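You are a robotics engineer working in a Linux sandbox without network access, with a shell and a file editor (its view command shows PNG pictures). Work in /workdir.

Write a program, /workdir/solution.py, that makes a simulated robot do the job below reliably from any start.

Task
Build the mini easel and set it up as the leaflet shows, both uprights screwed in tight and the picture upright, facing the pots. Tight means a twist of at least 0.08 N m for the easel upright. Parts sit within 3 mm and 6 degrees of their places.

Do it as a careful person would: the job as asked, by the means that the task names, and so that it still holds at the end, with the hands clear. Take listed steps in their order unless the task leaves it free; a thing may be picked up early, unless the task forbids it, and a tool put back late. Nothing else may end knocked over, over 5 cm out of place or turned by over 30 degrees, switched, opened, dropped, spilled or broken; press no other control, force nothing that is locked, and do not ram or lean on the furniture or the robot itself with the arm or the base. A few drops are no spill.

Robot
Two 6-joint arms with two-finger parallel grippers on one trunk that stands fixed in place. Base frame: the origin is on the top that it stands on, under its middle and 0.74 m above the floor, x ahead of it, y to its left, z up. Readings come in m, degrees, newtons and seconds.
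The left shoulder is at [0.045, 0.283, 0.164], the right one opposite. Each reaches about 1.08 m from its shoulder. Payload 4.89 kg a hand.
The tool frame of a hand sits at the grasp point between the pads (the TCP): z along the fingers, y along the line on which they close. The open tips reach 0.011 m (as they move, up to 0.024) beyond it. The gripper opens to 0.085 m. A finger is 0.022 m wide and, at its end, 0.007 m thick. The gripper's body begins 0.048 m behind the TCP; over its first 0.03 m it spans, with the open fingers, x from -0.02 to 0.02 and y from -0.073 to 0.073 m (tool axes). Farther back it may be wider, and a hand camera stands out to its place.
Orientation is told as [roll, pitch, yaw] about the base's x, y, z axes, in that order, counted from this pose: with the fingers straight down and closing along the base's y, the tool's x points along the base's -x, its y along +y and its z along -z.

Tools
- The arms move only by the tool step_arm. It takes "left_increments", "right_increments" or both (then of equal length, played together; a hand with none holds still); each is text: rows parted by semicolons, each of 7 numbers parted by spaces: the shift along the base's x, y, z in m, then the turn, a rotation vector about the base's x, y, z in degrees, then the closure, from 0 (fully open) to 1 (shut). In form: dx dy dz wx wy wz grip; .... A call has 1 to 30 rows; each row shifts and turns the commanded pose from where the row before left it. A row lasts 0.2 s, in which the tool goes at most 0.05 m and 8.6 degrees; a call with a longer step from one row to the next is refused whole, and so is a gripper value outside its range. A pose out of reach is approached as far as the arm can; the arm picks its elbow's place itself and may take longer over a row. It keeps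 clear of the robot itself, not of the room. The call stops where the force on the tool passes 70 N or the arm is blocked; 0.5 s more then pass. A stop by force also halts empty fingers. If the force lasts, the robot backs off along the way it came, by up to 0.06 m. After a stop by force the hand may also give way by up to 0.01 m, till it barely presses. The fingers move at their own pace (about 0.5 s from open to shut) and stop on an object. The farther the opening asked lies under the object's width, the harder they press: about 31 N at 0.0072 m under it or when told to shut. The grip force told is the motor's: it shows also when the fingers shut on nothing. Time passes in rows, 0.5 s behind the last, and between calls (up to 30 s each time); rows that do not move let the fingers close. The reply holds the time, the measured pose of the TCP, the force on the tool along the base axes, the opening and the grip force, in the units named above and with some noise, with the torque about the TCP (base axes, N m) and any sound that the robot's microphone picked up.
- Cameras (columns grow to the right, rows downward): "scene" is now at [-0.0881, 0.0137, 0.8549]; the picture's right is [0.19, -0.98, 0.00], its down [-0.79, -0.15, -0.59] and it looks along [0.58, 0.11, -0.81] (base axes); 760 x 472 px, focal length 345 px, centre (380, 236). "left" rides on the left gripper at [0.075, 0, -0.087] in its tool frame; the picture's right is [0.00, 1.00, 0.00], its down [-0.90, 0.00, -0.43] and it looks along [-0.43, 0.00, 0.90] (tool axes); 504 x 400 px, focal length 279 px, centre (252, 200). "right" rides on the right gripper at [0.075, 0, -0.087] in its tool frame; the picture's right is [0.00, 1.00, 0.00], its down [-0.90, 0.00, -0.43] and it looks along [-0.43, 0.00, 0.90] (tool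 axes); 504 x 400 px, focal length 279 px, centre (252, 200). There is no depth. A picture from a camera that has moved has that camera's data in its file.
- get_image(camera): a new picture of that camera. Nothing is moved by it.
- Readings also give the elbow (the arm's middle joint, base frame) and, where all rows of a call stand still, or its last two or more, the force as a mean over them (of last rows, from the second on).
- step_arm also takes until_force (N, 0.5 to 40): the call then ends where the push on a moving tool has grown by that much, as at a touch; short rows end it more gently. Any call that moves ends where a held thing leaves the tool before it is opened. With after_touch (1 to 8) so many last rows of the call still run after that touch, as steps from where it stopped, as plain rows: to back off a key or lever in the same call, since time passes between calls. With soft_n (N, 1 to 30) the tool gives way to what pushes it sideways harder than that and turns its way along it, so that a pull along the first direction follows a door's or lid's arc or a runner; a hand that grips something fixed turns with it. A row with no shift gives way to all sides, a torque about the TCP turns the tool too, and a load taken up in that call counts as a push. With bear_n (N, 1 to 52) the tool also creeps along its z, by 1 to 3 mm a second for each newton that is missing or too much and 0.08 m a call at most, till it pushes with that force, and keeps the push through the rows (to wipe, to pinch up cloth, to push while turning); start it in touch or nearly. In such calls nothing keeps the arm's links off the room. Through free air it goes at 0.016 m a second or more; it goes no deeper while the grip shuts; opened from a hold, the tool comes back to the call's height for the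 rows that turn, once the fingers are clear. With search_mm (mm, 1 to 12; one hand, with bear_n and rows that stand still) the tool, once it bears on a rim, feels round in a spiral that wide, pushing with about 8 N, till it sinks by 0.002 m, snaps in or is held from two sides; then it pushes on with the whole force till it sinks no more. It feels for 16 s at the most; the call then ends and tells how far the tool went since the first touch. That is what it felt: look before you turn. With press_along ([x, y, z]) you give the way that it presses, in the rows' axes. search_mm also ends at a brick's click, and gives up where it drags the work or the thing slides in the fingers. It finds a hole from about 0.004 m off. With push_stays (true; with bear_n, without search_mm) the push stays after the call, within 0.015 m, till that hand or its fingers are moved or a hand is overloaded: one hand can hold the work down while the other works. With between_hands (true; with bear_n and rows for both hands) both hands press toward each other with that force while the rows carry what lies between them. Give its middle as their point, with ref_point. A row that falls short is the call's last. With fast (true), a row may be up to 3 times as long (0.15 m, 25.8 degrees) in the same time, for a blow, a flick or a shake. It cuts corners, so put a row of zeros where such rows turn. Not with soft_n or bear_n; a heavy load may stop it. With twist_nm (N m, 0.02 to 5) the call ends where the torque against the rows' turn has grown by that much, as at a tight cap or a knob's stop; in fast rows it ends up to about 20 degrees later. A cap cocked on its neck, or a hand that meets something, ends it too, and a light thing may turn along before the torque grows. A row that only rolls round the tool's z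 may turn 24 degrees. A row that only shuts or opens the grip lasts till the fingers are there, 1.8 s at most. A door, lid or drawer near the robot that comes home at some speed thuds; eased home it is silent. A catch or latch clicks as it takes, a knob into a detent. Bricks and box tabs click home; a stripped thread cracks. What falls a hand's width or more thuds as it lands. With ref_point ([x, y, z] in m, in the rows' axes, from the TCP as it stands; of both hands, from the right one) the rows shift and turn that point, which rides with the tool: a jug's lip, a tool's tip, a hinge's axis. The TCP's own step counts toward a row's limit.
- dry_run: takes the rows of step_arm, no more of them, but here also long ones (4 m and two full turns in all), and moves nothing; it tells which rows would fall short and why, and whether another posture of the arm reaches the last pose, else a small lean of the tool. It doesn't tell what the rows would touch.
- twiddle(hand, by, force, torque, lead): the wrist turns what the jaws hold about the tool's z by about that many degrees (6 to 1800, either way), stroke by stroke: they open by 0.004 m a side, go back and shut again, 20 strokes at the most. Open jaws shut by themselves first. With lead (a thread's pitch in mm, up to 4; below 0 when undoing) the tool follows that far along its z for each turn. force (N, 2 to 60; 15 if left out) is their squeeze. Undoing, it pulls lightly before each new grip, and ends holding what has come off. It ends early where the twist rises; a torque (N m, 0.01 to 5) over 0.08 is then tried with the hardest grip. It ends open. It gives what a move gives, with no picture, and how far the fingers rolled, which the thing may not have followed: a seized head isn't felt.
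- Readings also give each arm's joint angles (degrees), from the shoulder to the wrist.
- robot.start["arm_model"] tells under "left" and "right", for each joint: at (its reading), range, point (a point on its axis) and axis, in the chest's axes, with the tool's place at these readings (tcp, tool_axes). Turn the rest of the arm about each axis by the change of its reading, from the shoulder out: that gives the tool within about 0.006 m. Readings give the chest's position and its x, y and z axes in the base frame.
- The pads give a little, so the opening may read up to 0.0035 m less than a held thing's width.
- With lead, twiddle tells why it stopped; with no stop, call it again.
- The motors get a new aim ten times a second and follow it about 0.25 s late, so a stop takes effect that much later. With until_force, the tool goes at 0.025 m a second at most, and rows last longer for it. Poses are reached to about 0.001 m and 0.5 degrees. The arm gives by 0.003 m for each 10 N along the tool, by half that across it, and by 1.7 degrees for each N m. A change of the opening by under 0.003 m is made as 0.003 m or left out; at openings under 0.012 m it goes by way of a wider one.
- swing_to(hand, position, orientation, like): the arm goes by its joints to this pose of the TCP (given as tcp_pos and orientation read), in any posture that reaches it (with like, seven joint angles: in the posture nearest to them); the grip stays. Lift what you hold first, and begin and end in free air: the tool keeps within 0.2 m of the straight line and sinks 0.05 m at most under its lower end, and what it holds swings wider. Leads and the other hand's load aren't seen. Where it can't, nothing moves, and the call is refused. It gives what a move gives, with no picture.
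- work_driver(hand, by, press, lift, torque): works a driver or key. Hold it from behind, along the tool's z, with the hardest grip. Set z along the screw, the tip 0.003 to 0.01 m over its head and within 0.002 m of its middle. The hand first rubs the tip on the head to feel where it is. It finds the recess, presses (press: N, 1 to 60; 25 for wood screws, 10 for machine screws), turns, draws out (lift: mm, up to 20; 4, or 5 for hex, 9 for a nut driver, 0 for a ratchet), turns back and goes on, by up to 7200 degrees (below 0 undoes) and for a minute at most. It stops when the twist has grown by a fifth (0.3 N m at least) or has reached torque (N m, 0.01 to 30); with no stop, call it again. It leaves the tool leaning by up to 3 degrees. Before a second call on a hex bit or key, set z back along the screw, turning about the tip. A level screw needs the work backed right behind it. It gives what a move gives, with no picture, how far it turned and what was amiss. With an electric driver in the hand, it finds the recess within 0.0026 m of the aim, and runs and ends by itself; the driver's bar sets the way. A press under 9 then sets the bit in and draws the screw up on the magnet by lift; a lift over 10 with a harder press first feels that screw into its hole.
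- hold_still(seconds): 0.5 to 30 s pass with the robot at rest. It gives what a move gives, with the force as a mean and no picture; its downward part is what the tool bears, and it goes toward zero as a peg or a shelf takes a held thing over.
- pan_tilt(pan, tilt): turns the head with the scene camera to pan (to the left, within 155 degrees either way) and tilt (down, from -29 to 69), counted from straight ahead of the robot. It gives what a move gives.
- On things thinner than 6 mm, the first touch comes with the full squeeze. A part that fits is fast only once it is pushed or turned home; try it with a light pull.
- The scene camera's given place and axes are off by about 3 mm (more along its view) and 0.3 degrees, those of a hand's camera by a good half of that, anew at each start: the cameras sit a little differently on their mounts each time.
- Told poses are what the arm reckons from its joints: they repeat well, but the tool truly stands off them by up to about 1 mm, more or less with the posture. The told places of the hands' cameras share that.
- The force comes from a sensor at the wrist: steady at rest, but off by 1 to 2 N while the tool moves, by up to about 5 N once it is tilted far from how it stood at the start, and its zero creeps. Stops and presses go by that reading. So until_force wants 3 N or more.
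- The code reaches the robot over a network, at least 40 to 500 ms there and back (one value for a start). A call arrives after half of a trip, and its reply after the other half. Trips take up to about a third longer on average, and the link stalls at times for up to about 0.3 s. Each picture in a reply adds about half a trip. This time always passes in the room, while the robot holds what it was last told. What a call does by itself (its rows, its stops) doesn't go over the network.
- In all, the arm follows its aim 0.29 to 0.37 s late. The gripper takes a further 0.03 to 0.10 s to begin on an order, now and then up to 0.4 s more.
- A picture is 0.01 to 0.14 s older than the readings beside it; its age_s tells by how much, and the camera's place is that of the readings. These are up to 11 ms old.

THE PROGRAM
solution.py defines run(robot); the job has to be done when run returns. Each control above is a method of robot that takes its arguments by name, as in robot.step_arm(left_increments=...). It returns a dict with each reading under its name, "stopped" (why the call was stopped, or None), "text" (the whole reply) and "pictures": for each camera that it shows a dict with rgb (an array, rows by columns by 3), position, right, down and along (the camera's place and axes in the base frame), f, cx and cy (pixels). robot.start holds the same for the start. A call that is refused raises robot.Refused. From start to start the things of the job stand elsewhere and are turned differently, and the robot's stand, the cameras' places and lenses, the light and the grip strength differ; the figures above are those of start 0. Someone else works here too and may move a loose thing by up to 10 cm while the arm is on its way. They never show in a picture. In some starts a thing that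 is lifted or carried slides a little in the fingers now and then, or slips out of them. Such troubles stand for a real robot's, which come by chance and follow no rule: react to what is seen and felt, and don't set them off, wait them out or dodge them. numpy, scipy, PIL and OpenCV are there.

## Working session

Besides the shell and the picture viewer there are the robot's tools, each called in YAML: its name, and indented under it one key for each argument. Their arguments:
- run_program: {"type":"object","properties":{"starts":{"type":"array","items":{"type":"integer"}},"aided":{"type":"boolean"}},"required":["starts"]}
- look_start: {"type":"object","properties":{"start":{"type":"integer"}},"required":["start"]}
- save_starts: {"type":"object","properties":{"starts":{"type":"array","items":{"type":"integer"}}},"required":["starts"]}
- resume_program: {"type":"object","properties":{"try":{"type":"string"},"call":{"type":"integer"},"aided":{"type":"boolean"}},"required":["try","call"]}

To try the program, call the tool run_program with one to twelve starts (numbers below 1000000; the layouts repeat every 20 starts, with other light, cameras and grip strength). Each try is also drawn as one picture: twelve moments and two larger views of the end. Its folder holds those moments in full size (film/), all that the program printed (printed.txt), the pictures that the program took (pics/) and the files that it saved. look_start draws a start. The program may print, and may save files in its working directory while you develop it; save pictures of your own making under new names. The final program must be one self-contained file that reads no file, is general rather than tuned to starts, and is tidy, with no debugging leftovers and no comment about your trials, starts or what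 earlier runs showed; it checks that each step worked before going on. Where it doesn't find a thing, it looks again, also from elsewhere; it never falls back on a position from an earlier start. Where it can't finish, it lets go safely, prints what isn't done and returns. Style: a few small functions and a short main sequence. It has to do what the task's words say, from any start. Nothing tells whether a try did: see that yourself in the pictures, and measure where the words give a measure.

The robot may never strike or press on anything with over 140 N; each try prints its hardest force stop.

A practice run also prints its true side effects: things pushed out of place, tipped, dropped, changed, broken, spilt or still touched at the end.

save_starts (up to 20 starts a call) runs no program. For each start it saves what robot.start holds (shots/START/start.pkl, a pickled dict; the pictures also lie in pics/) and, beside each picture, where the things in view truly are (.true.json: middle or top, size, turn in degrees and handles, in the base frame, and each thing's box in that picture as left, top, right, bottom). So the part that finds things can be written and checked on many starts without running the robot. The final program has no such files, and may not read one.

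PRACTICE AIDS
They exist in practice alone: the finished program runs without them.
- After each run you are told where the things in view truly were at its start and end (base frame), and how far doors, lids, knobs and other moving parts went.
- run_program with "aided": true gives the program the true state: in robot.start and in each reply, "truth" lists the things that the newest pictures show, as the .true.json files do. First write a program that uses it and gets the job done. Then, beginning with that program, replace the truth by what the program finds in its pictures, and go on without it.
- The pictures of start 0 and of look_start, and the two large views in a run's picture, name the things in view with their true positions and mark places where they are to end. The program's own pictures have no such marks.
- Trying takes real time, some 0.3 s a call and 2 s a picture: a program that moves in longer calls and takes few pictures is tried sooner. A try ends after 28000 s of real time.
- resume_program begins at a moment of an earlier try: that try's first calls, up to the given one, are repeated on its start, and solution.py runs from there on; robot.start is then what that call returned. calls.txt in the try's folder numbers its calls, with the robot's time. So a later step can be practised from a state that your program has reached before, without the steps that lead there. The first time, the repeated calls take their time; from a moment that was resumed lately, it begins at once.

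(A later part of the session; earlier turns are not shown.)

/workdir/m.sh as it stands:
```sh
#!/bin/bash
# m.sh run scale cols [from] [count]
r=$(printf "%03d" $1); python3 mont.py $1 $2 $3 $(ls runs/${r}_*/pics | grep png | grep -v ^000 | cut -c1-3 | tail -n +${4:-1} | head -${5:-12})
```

```bash
cd /workdir; cat all_truth.txt | head -150
```

```text
== start 0 [0.4038, 0.2482, 0.2594] [0.6535, -0.2823, 0.2604] [10.8, 54.0] [-0.0881  0.0137  0.8549] 345.0 279.1 279.1 [0.0001, 0.0, 0.1641]
  arched crest rail    [0.574, 0.381, 0.037] [0.144, 0.028, 0.032] -174.0 0 [0.021, 0.053] 
  canvas clamp         [0.606, 0.249, 0.015] [0.144, 0.051, 0.02] -1.0 8 [-0.005, 0.035] 
  canvas ledge         [0.506, -0.183, 0.035] [0.18, 0.054, 0.031] 177.0 0 [0.019, 0.05] 
  canvas rest board    [0.539, 0.381, 0.013] [0.24, 0.28, 0.025] 96.0 0 [0.0, 0.025] 
  easel base           [0.508, 0.068, 0.013] [0.24, 0.15, 0.026] -1.0 0 [0.0, 0.026] 
  easel upright        [0.5, -0.297, 0.025] [0.016, 0.016, 0.229] 87.0 90 [0.016, 0.034] 
  easel upright        [0.503, -0.249, 0.025] [0.016, 0.016, 0.229] 87.0 90 [0.016, 0.034] 
  mini easel leaflet   [0.202, 0.144, 0.133] [0.42, 0.193, 0.265] 96.0 0 [0.0, 0.265] 
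  paint tub            [0.319, 0.494, 0.023] [0.046, 0.046, 0.046] -36.0 0 [0.0, 0.047] 
  posy study canvas    [0.432, 0.369, 0.074] [0.18, 0.017, 0.13] 96.0 0 [0.009, 0.139] 
  rinsing beaker       [0.51, 0.458, 0.037] [0.044, 0.044, 0.055] 96.0 0 [0.009, 0.064] 
  spacer collar        [0.506, -0.41, 0.012] [0.044, 0.044, 0.024] 162.0 0 [0.0, 0.024] 
  spacer collar        [0.568, -0.069, 0.018] [0.044, 0.044, 0.024] 71.0 19 [-0.002, 0.038] 
  upright rest board   [0.505, -0.196, 0.013] [0.24, 0.28, 0.025] 87.0 0 [0.0, 0.025] 
== start 1 [0.5749, 0.2578, 0.3156] [0.5433, -0.1408, 0.2877] [0.0, 54.8] [-8.760e-02  1.000e-04  8.539e-01] 335.4 279.1 279.1 [0.0002, 0.0001, 0.164]
  arched crest rail    [0.55, 0.237, 0.037] [0.144, 0.028, 0.032] 180.0 0 [0.021, 0.053] 
  canvas clamp         [0.389, 0.055, 0.009] [0.144, 0.051, 0.02] -90.0 7 [-0.008, 0.027] 
  canvas ledge         [0.484, -0.332, 0.035] [0.18, 0.054, 0.031] -177.0 0 [0.019, 0.05] 
  canvas rest board    [0.515, 0.24, 0.013] [0.24, 0.28, 0.025] 90.0 0 [0.0, 0.025] 
  easel base           [0.507, -0.022, 0.013] [0.24, 0.15, 0.026] 88.0 0 [0.0, 0.026] 
  easel upright        [0.488, -0.398, 0.025] [0.016, 0.016, 0.229] 93.0 90 [0.016, 0.034] 
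  easel upright        [0.491, -0.446, 0.025] [0.016, 0.016, 0.229] 93.0 90 [0.016, 0.034] 
  mini easel leaflet   [0.201, -0.096, 0.133] [0.42, 0.193, 0.265] 97.0 0 [0.0, 0.265] 
  paint tub            [0.483, 0.405, 0.023] [0.046, 0.046, 0.046] -168.0 0 [0.0, 0.047] 
  posy study canvas    [0.407, 0.24, 0.074] [0.18, 0.017, 0.13] 90.0 0 [0.009, 0.139] 
  rinsing beaker       [0.495, 0.32, 0.037] [0.044, 0.044, 0.055] 90.0 0 [0.009, 0.064] 
  spacer collar        [0.494, -0.23, 0.021] [0.044, 0.044, 0.024] -144.0 0 [0.009, 0.033] 
  spacer collar        [0.58, -0.237, 0.021] [0.044, 0.044, 0.024] 103.0 0 [0.009, 0.033] 
  upright rest board   [0.485, -0.345, 0.013] [0.24, 0.28, 0.025] 93.0 0 [0.0, 0.025] 
== start 2 [0.5396, 0.3115, 0.2676] [0.6002, -0.218, 0.345] [-6.6, 55.2] [-0.0886 -0.0083  0.8534] 283.4 279.1 279.1 [-0.0001, -0.0001, 0.1639]
  arched crest rail    [0.546, 0.29, 0.037] [0.144, 0.028, 0.032] -174.0 0 [0.021, 0.053] 
  canvas clamp         [0.554, 0.207, 0.023] [0.144, 0.051, 0.02] 6.0 0 [0.013, 0.033] 
  canvas ledge         [0.511, -0.277, 0.035] [0.18, 0.054, 0.031] -179.0 0 [0.019, 0.05] 
  canvas rest board    [0.511, 0.289, 0.013] [0.24, 0.28, 0.025] 96.0 0 [0.0, 0.025] 
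  easel base           [0.512, -0.012, 0.013] [0.24, 0.15, 0.026] 100.0 0 [0.0, 0.026] 
  easel upright        [0.512, -0.343, 0.025] [0.016, 0.016, 0.229] 91.0 90 [0.016, 0.034] 
  easel upright        [0.513, -0.391, 0.025] [0.016, 0.016, 0.229] 91.0 90 [0.016, 0.034] 
  paint tub            [0.659, 0.366, 0.029] [0.046, 0.046, 0.046] -132.0 18 [-0.004, 0.061] 
  posy study canvas    [0.403, 0.279, 0.074] [0.18, 0.017, 0.13] 96.0 0 [0.009, 0.139] 
  rinsing beaker       [0.483, 0.367, 0.037] [0.044, 0.044, 0.055] 96.0 0 [0.009, 0.064] 
  spacer collar        [0.374, -0.109, 0.012] [0.044, 0.044, 0.024] 96.0 0 [0.0, 0.024] 
  spacer collar        [0.444, -0.495, 0.012] [0.044, 0.044, 0.024] 30.0 0 [0.0, 0.024] 
  upright rest board   [0.511, -0.29, 0.013] [0.24, 0.28, 0.025] 91.0 0 [0.0, 0.025] 
== start 3 [0.5252, 0.1972, 0.2718] [0.5545, -0.2302, 0.2513] [-1.5, 54.3] [-0.0872 -0.0019  0.8546] 298.7 279.1 279.1 [-0.0001, -0.0002, 0.164]
  arched crest rail    [0.55, 0.237, 0.037] [0.144, 0.028, 0.032] 180.0 0 [0.021, 0.053] 
  canvas clamp         [0.657, 0.048, 0.009] [0.144, 0.051, 0.02] 81.0 7 [-0.008, 0.027] 
  canvas ledge         [0.515, -0.327, 0.035] [0.18, 0.054, 0.031] 180.0 0 [0.019, 0.05] 
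  canvas rest board    [0.515, 0.24, 0.013] [0.24, 0.28, 0.025] 90.0 0 [0.0, 0.025] 
  easel base           [0.449, -0.059, 0.013] [0.24, 0.15, 0.026] 99.0 0 [0.0, 0.026] 
  easel upright        [0.515, -0.442, 0.025] [0.016, 0.016, 0.229] 90.0 90 [0.016, 0.034] 
  easel upright        [0.515, -0.394, 0.025] [0.016, 0.016, 0.229] 90.0 90 [0.016, 0.034] 
  mini easel leaflet   [0.215, -0.05, 0.133] [0.42, 0.193, 0.265] 90.0 0 [0.0, 0.265] 
  paint tub            [0.569, 0.329, 0.032] [0.046, 0.046, 0.046] 96.0 0 [0.009, 0.056] 
  posy study canvas    [0.407, 0.24, 0.074] [0.18, 0.017, 0.13] 90.0 0 [0.009, 0.139] 
  rinsing beaker       [0.466, 0.304, 0.037] [0.044, 0.044, 0.055] 63.0 0 [0.009, 0.064] 
  spacer collar        [0.417, -0.23, 0.021] [0.044, 0.044, 0.024] 166.0 0 [0.009, 0.033] 
  spacer collar        [0.599, -0.145, 0.012] [0.044, 0.044, 0.024] -151.0 0 [0.0, 0.024] 
  upright rest board   [0.515, -0.34, 0.013] [0.24, 0.28, 0.025] 90.0 0 [0.0, 0.025] 
== start 4 [0.5975, 0.2698, 0.3409] [0.545, -0.1331, 0.3298] [2.6, 53.4] [-0.0863  0.0033  0.8557] 364.6 279.1 279.1 [0.0, 0.0001, 0.164]
  arched crest rail    [0.587, 0.296, 0.037] [0.144, 0.028, 0.032] -178.0 0 [0.021, 0.053] 
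  canvas clamp         [0.695, 0.411, 0.011] [0.144, 0.051, 0.02] 105.0 2 [-0.001, 0.022] 
  canvas ledge         [0.515, -0.277, 0.035] [0.18, 0.054, 0.031] -180.0 0 [0.019, 0.05] 
  canvas rest board    [0.552, 0.298, 0.013] [0.24, 0.28, 0.025] 92.0 0 [0.0, 0.025] 
  easel base           [0.444, 0.006, 0.013] [0.24, 0.15, 0.026] 90.0 0 [0.0, 0.026] 
  easel upright        [0.516, -0.391, 0.025] [0.016, 0.016, 0.229] 90.0 90 [0.016, 0.034] 
  easel upright        [0.516, -0.343, 0.025] [0.016, 0.016, 0.229] 90.0 90 [0.016, 0.034] 
  mini easel leaflet   [0.213, -0.017, 0.133] [0.42, 0.193, 0.265] 96.0 0 [0.0, 0.265] 
  paint tub            [0.635, 0.128, 0.023] [0.046, 0.046, 0.046] 67.0 0 [0.0, 0.047] 
  posy study canvas    [0.444, 0.294, 0.074] [0.18, 0.017, 0.13] 92.0 0 [0.009, 0.139] 
  rinsing beaker       [0.515, 0.368, 0.037] [0.044, 0.044, 0.055] -117.0 0 [0.009, 0.064] 
  spacer collar        [0.621, -0.107, 0.012] [0.044, 0.044, 0.024] 179.0 0 [0.0, 0.024] 
  spacer collar        [0.652, -0.008, 0.012] [0.044, 0.044, 0.024] -45.0 0 [0.0, 0.024] 
  upright rest board   [0.515, -0.29, 0.013] [0.24, 0.28, 0.025] 90.0 0 [0.0, 0.025] 
== start 5 [0.6335, 0.2206, 0.2663] [0.6605, -0.2296, 0.2523] [-4.1, 60.3] [-0.0938 -0.0047  0.8473] 287.9 279.1 279.1 [-0.0, 0.0001, 0.1639]
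  arched crest rail    [0.517, 0.187, 0.037] [0.144, 0.028, 0.032] 172.0 0 [0.021, 0.053] 
  canvas clamp         [0.506, 0.104, 0.023] [0.144, 0.051, 0.02] -8.0 0 [0.013, 0.033] 
  canvas ledge         [0.525, -0.384, 0.035] [0.18, 0.054, 0.031] -171.0 0 [0.019, 0.05] 
  canvas rest board    [0.483, 0.195, 0.013] [0.24, 0.28, 0.025] 82.0 0 [0.0, 0.025] 
  easel base           [0.498, -0.08, 0.013] [0.24, 0.15, 0.026] 91.0 0 [0.0, 0.026] 
  easel upright        [0.535, -0.449, 0.025] [0.016, 0.016, 0.229] 99.0 90 [0.016, 0.034] 
  easel upright        [0.543, -0.497, 0.025] [0.016, 0.016, 0.229] 99.0 90 [0.016, 0.034] 
  paint tub            [0.648, 0.394, 0.023] [0.046, 0.046, 0.046] -11.0 0 [0.0, 0.047] 
  posy study canvas    [0.376, 0.209, 0.074] [0.18, 0.017, 0.13] 82.0 0 [0.009, 0.139] 
  rinsing beaker       [0.518, 0.277, 0.037] [0.044, 0.044, 0.055] 172.0 0 [0.009, 0.064] 
  spacer collar        [0.591, -0.269, 0.021] [0.044, 0.044, 0.024] -72.0 0 [0.009, 0.033] 
  spacer collar        [0.626, -0.073, 0.012] [0.044, 0.044, 0.024] -154.0 0 [0.0, 0.024] 
  upright rest board   [0.527, -0.397, 0.013] [0.24, 0.28, 0.025] 99.0 0 [0.0, 0.025] 
== start 6 [0.5034, 0.2479, 0.2995] [0.5486, -0.1158, 0.2677] [-2.0, 59.6] [-0.093  -0.0023  0.848 ] 362.0 279.1 279.1 [0.0002, 0.0001, 0.164]
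  arched crest rail    [0.521, 0.248, 0.037] [0.144, 0.028, 0.032] 178.0 0 [0.021, 0.053] 
  canvas clamp         [0.525, 0.131, 0.02] [0.144, 0.051, 0.02] -176.0 32 [-0.007, 0.047] 
  canvas ledge         [0.465, -0.327, 0.035] [0.18, 0.054, 0.031] 180.0 0 [0.019, 0.05] 
  canvas rest board    [0.487, 0.252, 0.013] [0.24, 0.28, 0.025] 88.0 0 [0.0, 0.025] 
  easel base           [0.444, -0.048, 0.013] [0.24, 0.15, 0.026] 92.0 0 [0.0, 0.026] 
  easel upright        [0.465, -0.442, 0.025] [0.016, 0.016, 0.229] 90.0 90 [0.016, 0.034] 
  easel upright        [0.465, -0.394, 0.025] [0.016, 0.016, 0.229] 90.0 90 [0.016, 0.034] 
  mini easel leaflet   [0.175, -0.075, 0.133] [0.42, 0.193, 0.265] 93.0 0 [0.0, 0.265] 
  paint tub            [0.235, 0.318, 0.023] [0.046, 0.046, 0.046] -4.0 0 [0.0, 0.047] 
  posy study canvas    [0.379, 0.256, 0.074] [0.18, 0.017, 0.13] 88.0 0 [0.009, 0.139] 
  rinsing beaker       [0.435, 0.328, 0.037] [0.044, 0.044, 0.055] -1.0 0 [0.009, 0.064] 
  spacer collar        [0.409, -0.498, 0.012] [0.044, 0.044, 0.024] -92.0 0 [0.0, 0.024] 
  spacer collar        [0.579, -0.011, 0.012] [0.044, 0.044, 0.024] 6.0 0 [0.0, 0.024] 
  upright rest board   [0.465, -0.34, 0.013] [0.24, 0.28, 0.025] 90.0 0 [0.0, 0.025] 
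== start 7 [0.5678, 0.3496, 0.3453] [0.6219, -0.158, 0.2622] [3.8, 52.4] [-0.0855  0.005   0.8569] 314.0 279.1 279.1 [-0.0001, 0.0, 0.1639]
  arched crest rail    [0.572, 0.293, 0.037] [0.144, 0.028, 0.032] 178.0 0 [0.021, 0.053] 
  canvas clamp         [0.655, 0.442, 0.012] [0.144, 0.051, 0.02] 31.0 17 [-0.008, 0.032] 
  canvas ledge         [0.519, -0.283, 0.035] [0.18, 0.054, 0.031] -174.0 0 [0.019, 0.05] 
  canvas rest board    [0.537, 0.297, 0.013] [0.24, 0.28, 0.025] 88.0 0 [0.0, 0.025] 
  easel base           [0.512, -0.018, 0.013] [0.24, 0.15, 0.026] 95.0 0 [0.0, 0.026] 
  easel upright        [0.526, -0.349, 0.025] [0.016, 0.016, 0.229] 96.0 90 [0.016, 0.034] 
  easel upright        [0.53, -0.397, 0.025] [0.016, 0.016, 0.229] 96.0 90 [0.016, 0.034] 
  paint tub            [0.671, 0.123, 0.023] [0.046, 0.046, 0.046] -1.0 0 [0.0, 0.047] 
  posy study canvas    [0.429, 0.301, 0.074] [0.18, 0.017, 0.13] 88.0 0 [0.009, 0.139] 
  rinsing beaker       [0.519, 0.378, 0.037] [0.044, 0.044, 0.055] 88.0 0 [0.009, 0.064] 
  spacer collar        [0.371, -0.095, 0.012] [0.044, 0.044, 0.024] 155.0 0 [0.0, 0.024] 
  spacer collar        [0.653, 0.009, 0.012] [0.044, 0.044, 0.024] 105.0 0 [0.0, 0.024] 
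  upright rest board   [0.52, -0.296, 0.013] [0.24, 0.28, 0.025] 96.0 0 [0.0, 0.025] 
== start 8 [0.5741, 0.2267, 0.2618] [0.5834, -0.3124, 0.3198] [-3.7, 53.4] [-0.0864 -0.0047  0.8557] 385.3 279.1 279.1 [0.0001, 0.0, 0.1642]
  arched crest rail    [0.55, 0.187, 0.037] [0.144, 0.028, 0.032] 180.0 0 [0.021, 0.053] 
  canvas clamp         [0.596, 0.093, 0.023] [0.144, 0.051, 0.02] 21.0 7 [0.004, 0.042] 
  canvas ledge         [0.511, -0.383, 0.035] [0.18, 0.054, 0.031] 173.0 0 [0.019, 0.05] 
  canvas rest board    [0.515, 0.19, 0.013] [0.24, 0.28, 0.025] 90.0 0 [0.0, 0.025] 
  easel base           [0.495, -0.1, 0.013] [0.24, 0.15, 0.026] 90.0 0 [0.0, 0.026] 
  easel upright        [0.499, -0.496, 0.025] [0.016, 0.016, 0.229] 83.0 90 [0.016, 0.034] 
  easel upright        [0.504, -0.448, 0.025] [0.016, 0.016, 0.229] 83.0 90 [0.016, 0.034] 
  paint tub            [0.49, 0.361, 0.023] [0.046, 0.046, 0.046] 27.0 0 [0.0, 0.047] 
  posy study canvas    [0.407, 0.19, 0.074] [0.18, 0.017, 0.13] 90.0 0 [0.009, 0.139] 
  rinsing beaker       [0.525, 0.276, 0.037] [0.044, 0.044, 0.055] -95.0 0 [0.009, 0.064] 
  spacer collar        [0.464, -0.284, 0.021] [0.044, 0.044, 0.024] 2.0 0 [0.009, 0.033] 
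  spacer collar        [0.636, -0.087, 0.012] [0.044, 0.044, 0.024] -36.0 0 [0.0, 0.024] 
  upright rest board   [0.51, -0.395, 0.013] [0.24, 0.28, 0.025] 83.0 0 [0.0, 0.025] 
== start 9 [0.5994, 0.3531, 0.3233] [0.5636, -0.2643, 0.3524] [-5.3, 53.8] [-0.087  -0.0068  0.8551] 294.2 279.1 279.1 [-0.0, -0.0, 0.1641]
  arched crest rail    [0.55, 0.287, 0.037] [0.144, 0.028, 0.032] 180.0 0 [0.021, 0.053] 
  canvas clamp         [0.642, 0.208, 0.018] [0.144, 0.051, 0.02] -1.0 13 [-0.008, 0.044] 
  canvas ledge         [0.516, -0.282, 0.035] [0.18, 0.054, 0.031] 177.0 0 [0.019, 0.05] 
  canvas rest board    [0.515, 0.29, 0.013] [0.24, 0.28, 0.025] 90.0 0 [0.0, 0.025] 
  easel base           [0.475, -0.022, 0.013] [0.24, 0.15, 0.026] -88.0 0 [0.0, 0.026] 
  easel upright        [0.51, -0.396, 0.025] [0.016, 0.016, 0.229] 87.0 90 [0.016, 0.034] 
  easel upright        [0.513, -0.349, 0.025] [0.016, 0.016, 0.229] 87.0 90 [0.016, 0.034] 
  paint tub            [0.602, 0.091, 0.023] [0.046, 0.046, 0.046] 149.0 0 [0.0, 0.047] 
  posy study canvas    [0.407, 0.29, 0.074] [0.18, 0.017, 0.13] 90.0 0 [0.009, 0.139] 
  rinsing beaker       [0.462, 0.386, 0.037] [0.044, 0.044, 0.055] -175.0 0 [0.009, 0.064] 
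  spacer collar        [0.589, -0.497, 0.012] [0.044, 0.044, 0.024] 136.0 0 [0.0, 0.024] 
  spacer collar        [0.634, -0.101, 0.012] [0.044, 0.044, 0.024] -50.0 0 [0.0, 0.024] 
  upright rest board   [0.515, -0.295, 0.013] [0.24, 0.28, 0.025] 87.0 0 [0.0, 0.025] 
== start 10 [0.5972, 0.2357, 0.2711] [0.5083, -0.2373, 0.3546] [3.9, 55.5] [-0.088   0.0049  0.8523] 356.0 279.1 279.1 [-0.0, 0.0, 0.164]
  arched crest rail    [0.529, 0.258, 0.037] [0.144, 0.028, 0.032] -176.0 0 [0.021, 0.053] 
  canvas clamp         [0.59, 0.416, 0.011] [0.144, 0.051, 0.02] -120.0 1 [-0.001, 0.022] 
  canvas ledge         [0.515, -0.327, 0.035] [0.18, 0.054, 0.031] 180.0 0 [0.019, 0.05] 
  canvas rest board    [0.494, 0.258, 0.013] [0.24, 0.28, 0.025] 94.0 0 [0.0, 0.025] 
```

View /workdir/start0/pics/000_scene.png

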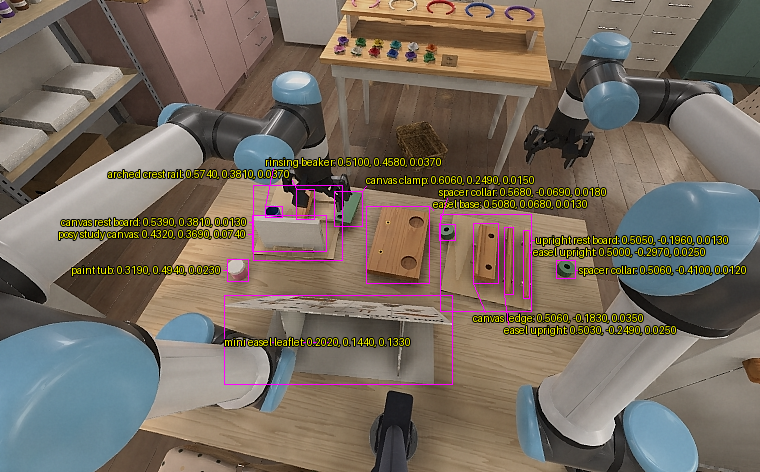

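```bash
cd /workdir; cat all_truth.txt | tail -n +147; cat shots/0/pics/000_scene.true.json | head -60; cat mont.py
```

```text
  arched crest rail    [0.529, 0.258, 0.037] [0.144, 0.028, 0.032] -176.0 0 [0.021, 0.053] 
  canvas clamp         [0.59, 0.416, 0.011] [0.144, 0.051, 0.02] -120.0 1 [-0.001, 0.022] 
  canvas ledge         [0.515, -0.327, 0.035] [0.18, 0.054, 0.031] 180.0 0 [0.019, 0.05] 
  canvas rest board    [0.494, 0.258, 0.013] [0.24, 0.28, 0.025] 94.0 0 [0.0, 0.025] 
  easel base           [0.554, -0.033, 0.013] [0.24, 0.15, 0.026] 66.0 0 [0.0, 0.026] 
  easel upright        [0.515, -0.442, 0.025] [0.016, 0.016, 0.229] 90.0 90 [0.016, 0.034] 
  easel upright        [0.515, -0.394, 0.025] [0.016, 0.016, 0.229] 90.0 90 [0.016, 0.034] 
  mini easel leaflet   [0.189, -0.064, 0.133] [0.42, 0.193, 0.265] 100.0 0 [0.0, 0.265] 
  paint tub            [0.396, 0.388, 0.028] [0.046, 0.046, 0.046] -80.0 17 [-0.001, 0.058] 
  posy study canvas    [0.386, 0.25, 0.074] [0.18, 0.017, 0.13] 94.0 0 [0.009, 0.139] 
  rinsing beaker       [0.469, 0.319, 0.037] [0.044, 0.044, 0.055] -60.0 0 [0.009, 0.064] 
  spacer collar        [0.358, -0.215, 0.017] [0.044, 0.044, 0.024] 179.0 15 [-0.002, 0.036] 
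  spacer collar        [0.576, -0.259, 0.021] [0.044, 0.044, 0.024] -75.0 0 [0.009, 0.033] 
  upright rest board   [0.515, -0.34, 0.013] [0.24, 0.28, 0.025] 90.0 0 [0.0, 0.025] 
== start 11 [0.5417, 0.2831, 0.2476] [0.5341, -0.1705, 0.2888] [-0.2, 55.3] [-8.810e-02 -3.000e-04  8.533e-01] 363.5 279.1 279.1 [0.0001, -0.0, 0.164]
  arched crest rail    [0.518, 0.231, 0.037] [0.144, 0.028, 0.032] 179.0 0 [0.021, 0.053] 
  canvas clamp         [0.647, -0.024, 0.006] [0.144, 0.051, 0.02] 58.0 10 [-0.008, 0.021] 
  canvas ledge         [0.52, -0.331, 0.035] [0.18, 0.054, 0.031] 177.0 0 [0.019, 0.05] 
  canvas rest board    [0.483, 0.234, 0.013] [0.24, 0.28, 0.025] 89.0 0 [0.0, 0.025] 
  easel base           [0.495, -0.059, 0.013] [0.24, 0.15, 0.026] 93.0 0 [0.0, 0.026] 
  easel upright        [0.515, -0.445, 0.025] [0.016, 0.016, 0.229] 87.0 90 [0.016, 0.034] 
  easel upright        [0.517, -0.397, 0.025] [0.016, 0.016, 0.229] 87.0 90 [0.016, 0.034] 
  mini easel leaflet   [0.19, -0.002, 0.133] [0.42, 0.193, 0.265] 88.0 0 [0.0, 0.265] 
  paint tub            [0.364, 0.445, 0.023] [0.046, 0.046, 0.046] 135.0 0 [0.0, 0.047] 
  posy study canvas    [0.375, 0.236, 0.074] [0.18, 0.017, 0.13] 89.0 0 [0.009, 0.139] 
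  rinsing beaker       [0.464, 0.315, 0.037] [0.044, 0.044, 0.055] 89.0 0 [0.009, 0.064] 
  spacer collar        [0.463, -0.526, 0.012] [0.044, 0.044, 0.024] -23.0 0 [0.0, 0.024] 
  spacer collar        [0.524, -0.219, 0.02] [0.044, 0.044, 0.024] -88.0 25 [-0.001, 0.041] 
  upright rest board   [0.52, -0.344, 0.013] [0.24, 0.28, 0.025] 87.0 0 [0.0, 0.025] 
== start 12 [0.5544, 0.2354, 0.3046] [0.4997, -0.2537, 0.3295] [-10.5, 54.7] [-0.0888 -0.0132  0.854 ] 283.0 279.1 279.1 [0.0001, 0.0001, 0.164]
  arched crest rail    [0.531, 0.247, 0.037] [0.144, 0.028, 0.032] -180.0 0 [0.021, 0.053] 
  canvas clamp         [0.532, 0.163, 0.023] [0.144, 0.051, 0.02] 0.0 0 [0.013, 0.033] 
  canvas ledge         [0.515, -0.327, 0.035] [0.18, 0.054, 0.031] 180.0 0 [0.019, 0.05] 
  canvas rest board    [0.496, 0.249, 0.013] [0.24, 0.28, 0.025] 90.0 0 [0.0, 0.025] 
  easel base           [0.454, -0.053, 0.013] [0.24, 0.15, 0.026] 91.0 0 [0.0, 0.026] 
  easel upright        [0.515, -0.442, 0.025] [0.016, 0.016, 0.229] 90.0 90 [0.016, 0.034] 
  easel upright        [0.515, -0.394, 0.025] [0.016, 0.016, 0.229] 90.0 90 [0.016, 0.034] 
  mini easel leaflet   [0.191, -0.064, 0.133] [0.42, 0.193, 0.265] 84.0 0 [0.0, 0.265] 
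  paint tub            [0.634, 0.328, 0.032] [0.046, 0.046, 0.046] 42.0 0 [0.009, 0.056] 
  posy study canvas    [0.388, 0.248, 0.074] [0.18, 0.017, 0.13] 90.0 0 [0.009, 0.139] 
  rinsing beaker       [0.5, 0.334, 0.037] [0.044, 0.044, 0.055] -75.0 0 [0.009, 0.064] 
  spacer collar        [0.485, -0.504, 0.012] [0.044, 0.044, 0.024] 156.0 0 [0.0, 0.024] 
  spacer collar        [0.636, -0.237, 0.021] [0.044, 0.044, 0.024] -92.0 0 [0.009, 0.033] 
  upright rest board   [0.515, -0.34, 0.013] [0.24, 0.28, 0.025] 90.0 0 [0.0, 0.025] 
== start 13 [0.57, 0.3033, 0.3317] [0.6387, -0.2222, 0.2907] [2.5, 51.8] [-0.0848  0.0034  0.8578] 311.7 279.1 279.1 [-0.0001, -0.0, 0.1639]
  arched crest rail    [0.526, 0.32, 0.037] [0.144, 0.028, 0.032] -176.0 0 [0.021, 0.053] 
  canvas clamp         [0.516, 0.505, 0.009] [0.144, 0.051, 0.02] -77.0 7 [-0.008, 0.027] 
  canvas ledge         [0.523, -0.283, 0.035] [0.18, 0.054, 0.031] -169.0 0 [0.019, 0.05] 
  canvas rest board    [0.491, 0.321, 0.013] [0.24, 0.28, 0.025] 94.0 0 [0.0, 0.025] 
  easel base           [0.452, 0.034, 0.013] [0.24, 0.15, 0.026] -99.0 0 [0.0, 0.026] 
  easel upright        [0.537, -0.348, 0.025] [0.016, 0.016, 0.229] 101.0 90 [0.016, 0.034] 
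  easel upright        [0.546, -0.395, 0.025] [0.016, 0.016, 0.229] 101.0 90 [0.016, 0.034] 
  paint tub            [0.592, 0.096, 0.023] [0.046, 0.046, 0.046] -120.0 0 [0.0, 0.047] 
  posy study canvas    [0.383, 0.313, 0.074] [0.18, 0.017, 0.13] 94.0 0 [0.009, 0.139] 
  rinsing beaker       [0.447, 0.385, 0.037] [0.044, 0.044, 0.055] -89.0 0 [0.009, 0.064] 
  spacer collar        [0.386, -0.208, 0.021] [0.044, 0.044, 0.024] 76.0 0 [0.009, 0.033] 
  spacer collar        [0.621, 0.019, 0.012] [0.044, 0.044, 0.024] 158.0 0 [0.0, 0.024] 
  upright rest board   [0.526, -0.296, 0.013] [0.24, 0.28, 0.025] 101.0 0 [0.0, 0.025] 
== start 14 [0.5153, 0.2222, 0.2808] [0.5347, -0.1715, 0.3455] [-3.6, 55.4] [-0.0884 -0.0045  0.8531] 349.8 279.1 279.1 [0.0001, 0.0001, 0.164]
  arched crest rail    [0.531, 0.224, 0.037] [0.144, 0.028, 0.032] -175.0 0 [0.021, 0.053] 
  canvas clamp         [0.599, -0.001, 0.006] [0.144, 0.051, 0.02] 71.0 10 [-0.008, 0.021] 
  canvas ledge         [0.515, -0.327, 0.035] [0.18, 0.054, 0.031] -180.0 0 [0.019, 0.05] 
  canvas rest board    [0.496, 0.223, 0.013] [0.24, 0.28, 0.025] 95.0 0 [0.0, 0.025] 
  easel base           [0.453, -0.049, 0.013] [0.24, 0.15, 0.026] -87.0 0 [0.0, 0.026] 
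  easel upright        [0.516, -0.441, 0.025] [0.016, 0.016, 0.229] 90.0 90 [0.016, 0.034] 
  easel upright        [0.516, -0.393, 0.025] [0.016, 0.016, 0.229] 90.0 90 [0.016, 0.034] 
  mini easel leaflet   [0.199, -0.043, 0.133] [0.42, 0.193, 0.265] 88.0 0 [0.0, 0.265] 
  paint tub            [0.653, 0.404, 0.023] [0.046, 0.046, 0.046] 4.0 0 [0.0, 0.047] 
  posy study canvas    [0.389, 0.213, 0.074] [0.18, 0.017, 0.13] 95.0 0 [0.009, 0.139] 
  rinsing beaker       [0.469, 0.301, 0.037] [0.044, 0.044, 0.055] 95.0 0 [0.009, 0.064] 
  spacer collar        [0.53, -0.511, 0.012] [0.044, 0.044, 0.024] -86.0 0 [0.0, 0.024] 
  spacer collar        [0.64, -0.141, 0.012] [0.044, 0.044, 0.024] 104.0 0 [0.0, 0.024] 
  upright rest board   [0.515, -0.34, 0.013] [0.24, 0.28, 0.025] 90.0 0 [0.0, 0.025] 
== start 15 [0.38, 0.2846, 0.3335] [0.6538, -0.2824, 0.2723] [0.0, 56.6] [-0.0896  0.      0.8516] 348.0 279.1 279.1 [-0.0, -0.0, 0.1639]
  arched crest rail    [0.496, 0.334, 0.037] [0.144, 0.028, 0.032] -179.0 0 [0.021, 0.053] 
  canvas clamp         [0.497, 0.251, 0.023] [0.144, 0.051, 0.02] 1.0 0 [0.013, 0.033] 
  canvas ledge         [0.456, -0.227, 0.035] [0.18, 0.054, 0.031] 174.0 0 [0.019, 0.05] 
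  canvas rest board    [0.461, 0.337, 0.013] [0.24, 0.28, 0.025] 91.0 0 [0.0, 0.025] 
  easel base           [0.454, 0.06, 0.013] [0.24, 0.15, 0.026] -86.0 0 [0.0, 0.026] 
  easel upright        [0.445, -0.341, 0.025] [0.016, 0.016, 0.229] 84.0 90 [0.016, 0.034] 
  easel upright        [0.449, -0.293, 0.025] [0.016, 0.016, 0.229] 84.0 90 [0.016, 0.034] 
  mini easel leaflet   [0.17, 0.077, 0.133] [0.42, 0.193, 0.265] 92.0 0 [0.0, 0.265] 
  paint tub            [0.573, 0.521, 0.023] [0.046, 0.046, 0.046] -164.0 0 [0.0, 0.047] 
  posy study canvas    [0.353, 0.335, 0.074] [0.18, 0.017, 0.13] 91.0 0 [0.009, 0.139] 
  rinsing beaker       [0.407, 0.411, 0.037] [0.044, 0.044, 0.055] 100.0 0 [0.009, 0.064] 
  spacer collar        [0.378, -0.146, 0.021] [0.044, 0.044, 0.024] -172.0 0 [0.009, 0.033] 
  spacer collar        [0.592, 0.035, 0.012] [0.044, 0.044, 0.024] 118.0 0 [0.0, 0.024] 
  upright rest board   [0.454, -0.24, 0.013] [0.24, 0.28, 0.025] 84.0 0 [0.0, 0.025] 
== start 16 [0.4784, 0.293, 0.2737] [0.5597, -0.0418, 0.255] [11.0, 55.6] [-0.0898  0.0136  0.8529] 353.5 279.1 279.1 [-0.0002, -0.0001, 0.1638]
  arched crest rail    [0.52, 0.336, 0.037] [0.144, 0.028, 0.032] -175.0 0 [0.021, 0.053] 
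  canvas clamp         [0.653, 0.178, 0.01] [0.144, 0.051, 0.02] 98.0 7 [-0.008, 0.027] 
  canvas ledge         [0.488, -0.227, 0.035] [0.18, 0.054, 0.031] -177.0 0 [0.019, 0.05] 
  canvas rest board    [0.484, 0.336, 0.013] [0.24, 0.28, 0.025] 95.0 0 [0.0, 0.025] 
  easel base           [0.492, 0.041, 0.013] [0.24, 0.15, 0.026] 89.0 0 [0.0, 0.026] 
  easel upright        [0.492, -0.293, 0.025] [0.016, 0.016, 0.229] 93.0 90 [0.016, 0.034] 
  easel upright        [0.495, -0.341, 0.025] [0.016, 0.016, 0.229] 93.0 90 [0.016, 0.034] 
  mini easel leaflet   [0.191, 0.096, 0.133] [0.42, 0.193, 0.265] 85.0 0 [0.0, 0.265] 
  paint tub            [0.591, 0.514, 0.022] [0.046, 0.046, 0.046] -178.0 89 [-0.005, 0.049] 
  posy study canvas    [0.377, 0.326, 0.074] [0.18, 0.017, 0.13] 95.0 0 [0.009, 0.139] 
  rinsing beaker       [0.513, 0.429, 0.037] [0.044, 0.044, 0.055] -152.0 0 [0.009, 0.064] 
  spacer collar        [0.397, -0.127, 0.021] [0.044, 0.044, 0.024] -133.0 0 [0.009, 0.033] 
  spacer collar        [0.633, -0.036, 0.012] [0.044, 0.044, 0.024] -95.0 0 [0.0, 0.024] 
  upright rest board   [0.489, -0.24, 0.013] [0.24, 0.28, 0.025] 93.0 0 [0.0, 0.025] 
== start 17 [0.5446, 0.2596, 0.2823] [0.6165, -0.2524, 0.3448] [-0.3, 53.5] [-8.630e-02 -4.000e-04  8.556e-01] 302.4 279.1 279.1 [-0.0, 0.0, 0.1639]
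  arched crest rail    [0.531, 0.277, 0.037] [0.144, 0.028, 0.032] 174.0 0 [0.021, 0.053] 
  canvas clamp         [0.644, 0.16, 0.011] [0.144, 0.051, 0.02] -110.0 21 [-0.007, 0.029] 
  canvas ledge         [0.515, -0.277, 0.035] [0.18, 0.054, 0.031] 180.0 0 [0.019, 0.05] 
  canvas rest board    [0.497, 0.283, 0.013] [0.24, 0.28, 0.025] 84.0 0 [0.0, 0.025] 
  easel base           [0.488, 0.014, 0.013] [0.24, 0.15, 0.026] 89.0 0 [0.0, 0.026] 
  easel upright        [0.515, -0.392, 0.025] [0.016, 0.016, 0.229] 90.0 90 [0.016, 0.034] 
  easel upright        [0.515, -0.344, 0.025] [0.016, 0.016, 0.229] 90.0 90 [0.016, 0.034] 
  paint tub            [0.589, 0.417, 0.027] [0.046, 0.046, 0.046] -159.0 14 [-0.002, 0.057] 
  posy study canvas    [0.389, 0.294, 0.074] [0.18, 0.017, 0.13] 84.0 0 [0.009, 0.139] 
  rinsing beaker       [0.51, 0.358, 0.037] [0.044, 0.044, 0.055] 8.0 0 [0.009, 0.064] 
  spacer collar        [0.502, -0.471, 0.012] [0.044, 0.044, 0.024] 105.0 0 [0.0, 0.024] 
  spacer collar        [0.634, -0.098, 0.012] [0.044, 0.044, 0.024] -63.0 0 [0.0, 0.024] 
  upright rest board   [0.515, -0.29, 0.013] [0.24, 0.28, 0.025] 90.0 0 [0.0, 0.025] 
== start 18 [0.6259, 0.2996, 0.3054] [0.5241, -0.2, 0.3129] [-7.8, 55.0] [-0.0886 -0.0098  0.8536] 310.8 279.1 279.1 [-0.0001, 0.0001, 0.1639]
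  arched crest rail    [0.563, 0.192, 0.037] [0.144, 0.028, 0.032] -179.0 0 [0.021, 0.053] 
  canvas clamp         [0.644, 0.08, 0.016] [0.144, 0.051, 0.02] -163.0 15 [-0.007, 0.04] 
  canvas ledge         [0.493, -0.376, 0.035] [0.18, 0.054, 0.031] -179.0 0 [0.019, 0.05] 
  canvas rest board    [0.528, 0.194, 0.013] [0.24, 0.28, 0.025] 91.0 0 [0.0, 0.025] 
  easel base           [0.475, -0.111, 0.013] [0.24, 0.15, 0.026] 33.0 0 [0.0, 0.026] 
  easel upright        [0.495, -0.491, 0.025] [0.016, 0.016, 0.229] 91.0 90 [0.016, 0.034] 
  easel upright        [0.495, -0.443, 0.025] [0.016, 0.016, 0.229] 91.0 90 [0.016, 0.034] 
  mini easel leaflet   [0.215, -0.094, 0.133] [0.42, 0.193, 0.265] 92.0 0 [0.0, 0.265] 
  paint tub            [0.456, 0.409, 0.023] [0.046, 0.046, 0.046] 20.0 0 [0.0, 0.047] 
  posy study canvas    [0.42, 0.193, 0.074] [0.18, 0.017, 0.13] 91.0 0 [0.009, 0.139] 
  rinsing beaker       [0.477, 0.262, 0.037] [0.044, 0.044, 0.055] 74.0 0 [0.009, 0.064] 
  spacer collar        [0.364, -0.288, 0.021] [0.044, 0.044, 0.024] 43.0 0 [0.009, 0.033] 
  spacer collar        [0.676, -0.157, 0.012] [0.044, 0.044, 0.024] -144.0 0 [0.0, 0.024] 
  upright rest board   [0.493, -0.389, 0.013] [0.24, 0.28, 0.025] 91.0 0 [0.0, 0.025] 
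== start 19 [0.4651, 0.3145, 0.3001] [0.5518, -0.1017, 0.311] [6.9, 54.7] [-0.0881  0.0086  0.854 ] 314.1 279.1 279.1 [0.0001, -0.0002, 0.1639]
  arched crest rail    [0.533, 0.342, 0.037] [0.144, 0.028, 0.032] -180.0 0 [0.021, 0.053] 
  canvas clamp         [0.534, 0.259, 0.023] [0.144, 0.051, 0.02] 0.0 0 [0.013, 0.033] 
  canvas ledge         [0.53, -0.232, 0.035] [0.18, 0.054, 0.031] 177.0 0 [0.019, 0.05] 
  canvas rest board    [0.498, 0.345, 0.013] [0.24, 0.28, 0.025] 90.0 0 [0.0, 0.025] 
  easel base           [0.503, 0.079, 0.013] [0.24, 0.15, 0.026] 92.0 0 [0.0, 0.026] 
  easel upright        [0.524, -0.346, 0.025] [0.016, 0.016, 0.229] 87.0 90 [0.016, 0.034] 
  easel upright        [0.527, -0.299, 0.025] [0.016, 0.016, 0.229] 87.0 90 [0.016, 0.034] 
  mini easel leaflet   [0.213, 0.053, 0.133] [0.42, 0.193, 0.265] 91.0 0 [0.0, 0.265] 
  paint tub            [0.638, 0.137, 0.023] [0.046, 0.046, 0.046] 38.0 0 [0.0, 0.047] 
  posy study canvas    [0.39, 0.344, 0.074] [0.18, 0.017, 0.13] 90.0 0 [0.009, 0.139] 
  rinsing beaker       [0.478, 0.425, 0.037] [0.044, 0.044, 0.055] 90.0 0 [0.009, 0.064] 
  spacer collar        [0.377, -0.027, 0.012] [0.044, 0.044, 0.024] 59.0 0 [0.0, 0.024] 
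  spacer collar        [0.657, -0.058, 0.012] [0.044, 0.044, 0.024] -138.0 0 [0.0, 0.024] 
  upright rest board   [0.529, -0.245, 0.013] [0.24, 0.28, 0.025] 87.0 0 [0.0, 0.025] 
{"time_s": 0.0, "things": [{"name": "easel base", "centre": [0.508, 0.068, 0.013], "size": [0.24, 0.15, 0.026], "yaw": -1.0, "tilt": 0, "foot_top_z": [0.0, 0.026], "box": [366, 206, 429, 283]}, {"name": "spacer collar", "centre": [0.568, -0.069, 0.018], "size": [0.044, 0.044, 0.024], "yaw": 71.0, "tilt": 19, "foot_top_z": [-0.002, 0.038], "box": [439, 224, 455, 240]}, {"name": "spacer collar", "centre": [0.506, -0.41, 0.012], "size": [0.044, 0.044, 0.024], "yaw": 162.0, "tilt": 0, "foot_top_z": [0.0, 0.024], "box": [556, 260, 575, 278]}, {"name": "canvas ledge", "centre": [0.506, -0.183, 0.035], "size": [0.18, 0.054, 0.031], "yaw": 177.0, "tilt": 0, "foot_top_z": [0.019, 0.05], "box": [473, 223, 498, 283]}, {"name": "posy study canvas", "centre": [0.432, 0.369, 0.074], "size": [0.18, 0.017, 0.13], "yaw": 96.0, "tilt": 0, "foot_top_z": [0.009, 0.139], "box": [252, 215, 326, 251]}, {"name": "canvas clamp", "centre": [0.606, 0.249, 0.015], "size": [0.144, 0.051, 0.02], "yaw": -1.0, "tilt": 8, "foot_top_z": [-0.005, 0.035], "box": [334, 191, 362, 226]}, {"name": "arched crest rail", "centre": [0.574, 0.381, 0.037], "size": [0.144, 0.028, 0.032], "yaw": -174.0, "tilt": 0, "foot_top_z": [0.021, 0.053], "box": [296, 189, 314, 219]}, {"name": "rinsing beaker", "centre": [0.51, 0.458, 0.037], "size": [0.044, 0.044, 0.055], "yaw": 96.0, "tilt": 0, "foot_top_z": [0.009, 0.064], "box": [265, 206, 282, 217]}, {"name": "paint tub", "centre": [0.319, 0.494, 0.023], "size": [0.046, 0.046, 0.046], "yaw": -36.0, "tilt": 0, "foot_top_z": [0.0, 0.047], "box": [227, 259, 248, 281]}, {"name": "easel upright", "centre":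 [0.5, -0.297, 0.025], "size": [0.016, 0.016, 0.229], "yaw": 87.0, "tilt": 90, "foot_top_z": [0.016, 0.034], "box": [523, 230, 529, 298]}, {"name": "easel upright", "centre": [0.503, -0.249, 0.025], "size": [0.016, 0.016, 0.229], "yaw": 87.0, "tilt": 90, "foot_top_z": [0.016, 0.034], "box": [504, 227, 513, 294]}, {"name": "mini easel leaflet", "centre": [0.202, 0.144, 0.133], "size": [0.42, 0.193, 0.265], "yaw": 96.0, "tilt": 0, "foot_top_z": [0.0, 0.265], "box": [224, 295, 452, 384]}, {"name": "upright rest board", "centre": [0.505, -0.196, 0.013], "size": [0.24, 0.28, 0.025], "yaw": 87.0, "tilt": 0, "foot_top_z": [0.0, 0.025], "box": [440, 214, 531, 311]}, {"name": "canvas rest board", "centre": [0.539, 0.381, 0.013], "size": [0.24, 0.28, 0.025], "yaw": 96.0, "tilt": 0, "foot_top_z": [0.0, 0.025], "box": [253, 185, 342, 260]}]}import sys,cv2,numpy as np,glob
def mont(files,out,scale=1.2,cols=3):
    L=[]
    for f in files:
        im=cv2.imread(f); im=cv2.resize(im,(int(504*scale),int(400*scale)),interpolation=cv2.INTER_CUBIC)
        cv2.putText(im,f.split('/')[-1][:-4],(5,18),0,0.6,(0,255,255),1); L.append(im)
    while len(L)%cols: L.append(np.zeros_like(L[0]))
    cv2.imwrite(out,np.vstack([np.hstack(L[i:i+cols]) for i in range(0,len(L),cols)]))
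if __name__=='__main__':
    run=glob.glob('runs/%03d_*'%int(sys.argv[1]))[0]; scale=float(sys.argv[2]); cols=int(sys.argv[3])
    files=[sorted(glob.glob(f'{run}/pics/{int(n):03d}_*.png'))[0] for n in sys.argv[4:]]
    mont(files,'view/a.png',scale,cols)
```

```bash
cd /workdir; cat solution.py | tail -n +72; ls runs; for r in runs/*; do echo $r $(ls $r/pics | grep -c png); done
```

```text
        L.go([c[0],c[1],0.33],T); L.width(w); L.go(c+[0,0,0.06]); L.pic(); L.go(c); L.show('at '+name); L.width(0); L.show('closed'); L.go(c+[0,0,0.06]); tr(L.pic(),name)
        h=max(0.33,c2[2]+0.03) if name!='canvas x' else 0.25
        L.go([c[0],c[1],h]); L.go([c2[0],c2[1],h],T2); L.go(c2); tr(L.pic(),name)
        L.go(c2-[0,0,depth],until_force=force); L.show('seat'); tr(L.pic(),name,'base')
        if name=='crest':
            for f in (10,20):
                L.go(L.p-[0,0,0.01],until_force=f); L.show('push'); tr(L.rep,name)
        L.width(wrel or w); L.go([c2[0],c2[1],0.34]); tr(L.pic(),name,'base')
    carry('posy',[0.444,0.294,0.136],rot(Z,92)@DOWN,0.04,[0.397+0.019,0.006,0.072+0.127+0.015],rot(Z,90)@DOWN,0.025,wrel=0.026)
    carry('clamp',[0.695,0.411,0.024],rot(Z,105)@DOWN,0.075,[0.397+0.0115,0.006,0.249+0.015+0.01],rot(Z,90)@DOWN,0.07)
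    carry('crest',[0.587,0.296,0.048],rot(Z,2)@DOWN,0.05,[0.397,0.006,0.249+0.027+0.005],rot(Z,90)@DOWN,0.04)
    T=rot(Z,-10)@DOWN
    carry('beaker',[0.515,0.368,0.062],rot(Z,-10)@DOWN,0.065,[0.442+0.04,0.006-0.075,0.026+0.053+0.005],rot(Z,140)@DOWN,0.03,wrel=0.056)
    carry('tub',[0.635,0.128,0.046],rot(Z,0)@DOWN,0.065,[0.442+0.04,0.006+0.075,0.026+0.046+0.005],rot(Z,140)@DOWN,0.03,wrel=0.056)
    L.go([0.55,0.25,0.35],DOWN)
    R.go([0.6,-0.2,0.3],tilted(150,0)); R.go([0.58,-0.08,0.16],tilted(150,70)); R.pic()
    R.go([0.42,-0.2,0.2],tilted(95,50)); R.pic()
    R.go([0.55,-0.3,0.33],DOWN)
    tr(robot.get_image(camera='scene'),'')
002_start1
003_start1
004_start12
005_start4
006_start4
007_start4
008_start4
009_start4
010_start4
011_start4
012_start4
runs/002_start1 3
runs/003_start1 11
runs/004_start12 25
runs/005_start4 11
runs/006_start4 13
runs/007_start4 10
runs/008_start4 2
runs/009_start4 2
runs/010_start4 2
runs/011_start4 16
runs/012_start4 28
```

```bash
cd /workdir; ./m.sh 4 0.9 4 1 12; cp view/a.png view/a1.png; ./m.sh 4 0.9 4 13 12; cp view/a.png view/a2.png
```

```text
(no output)
```

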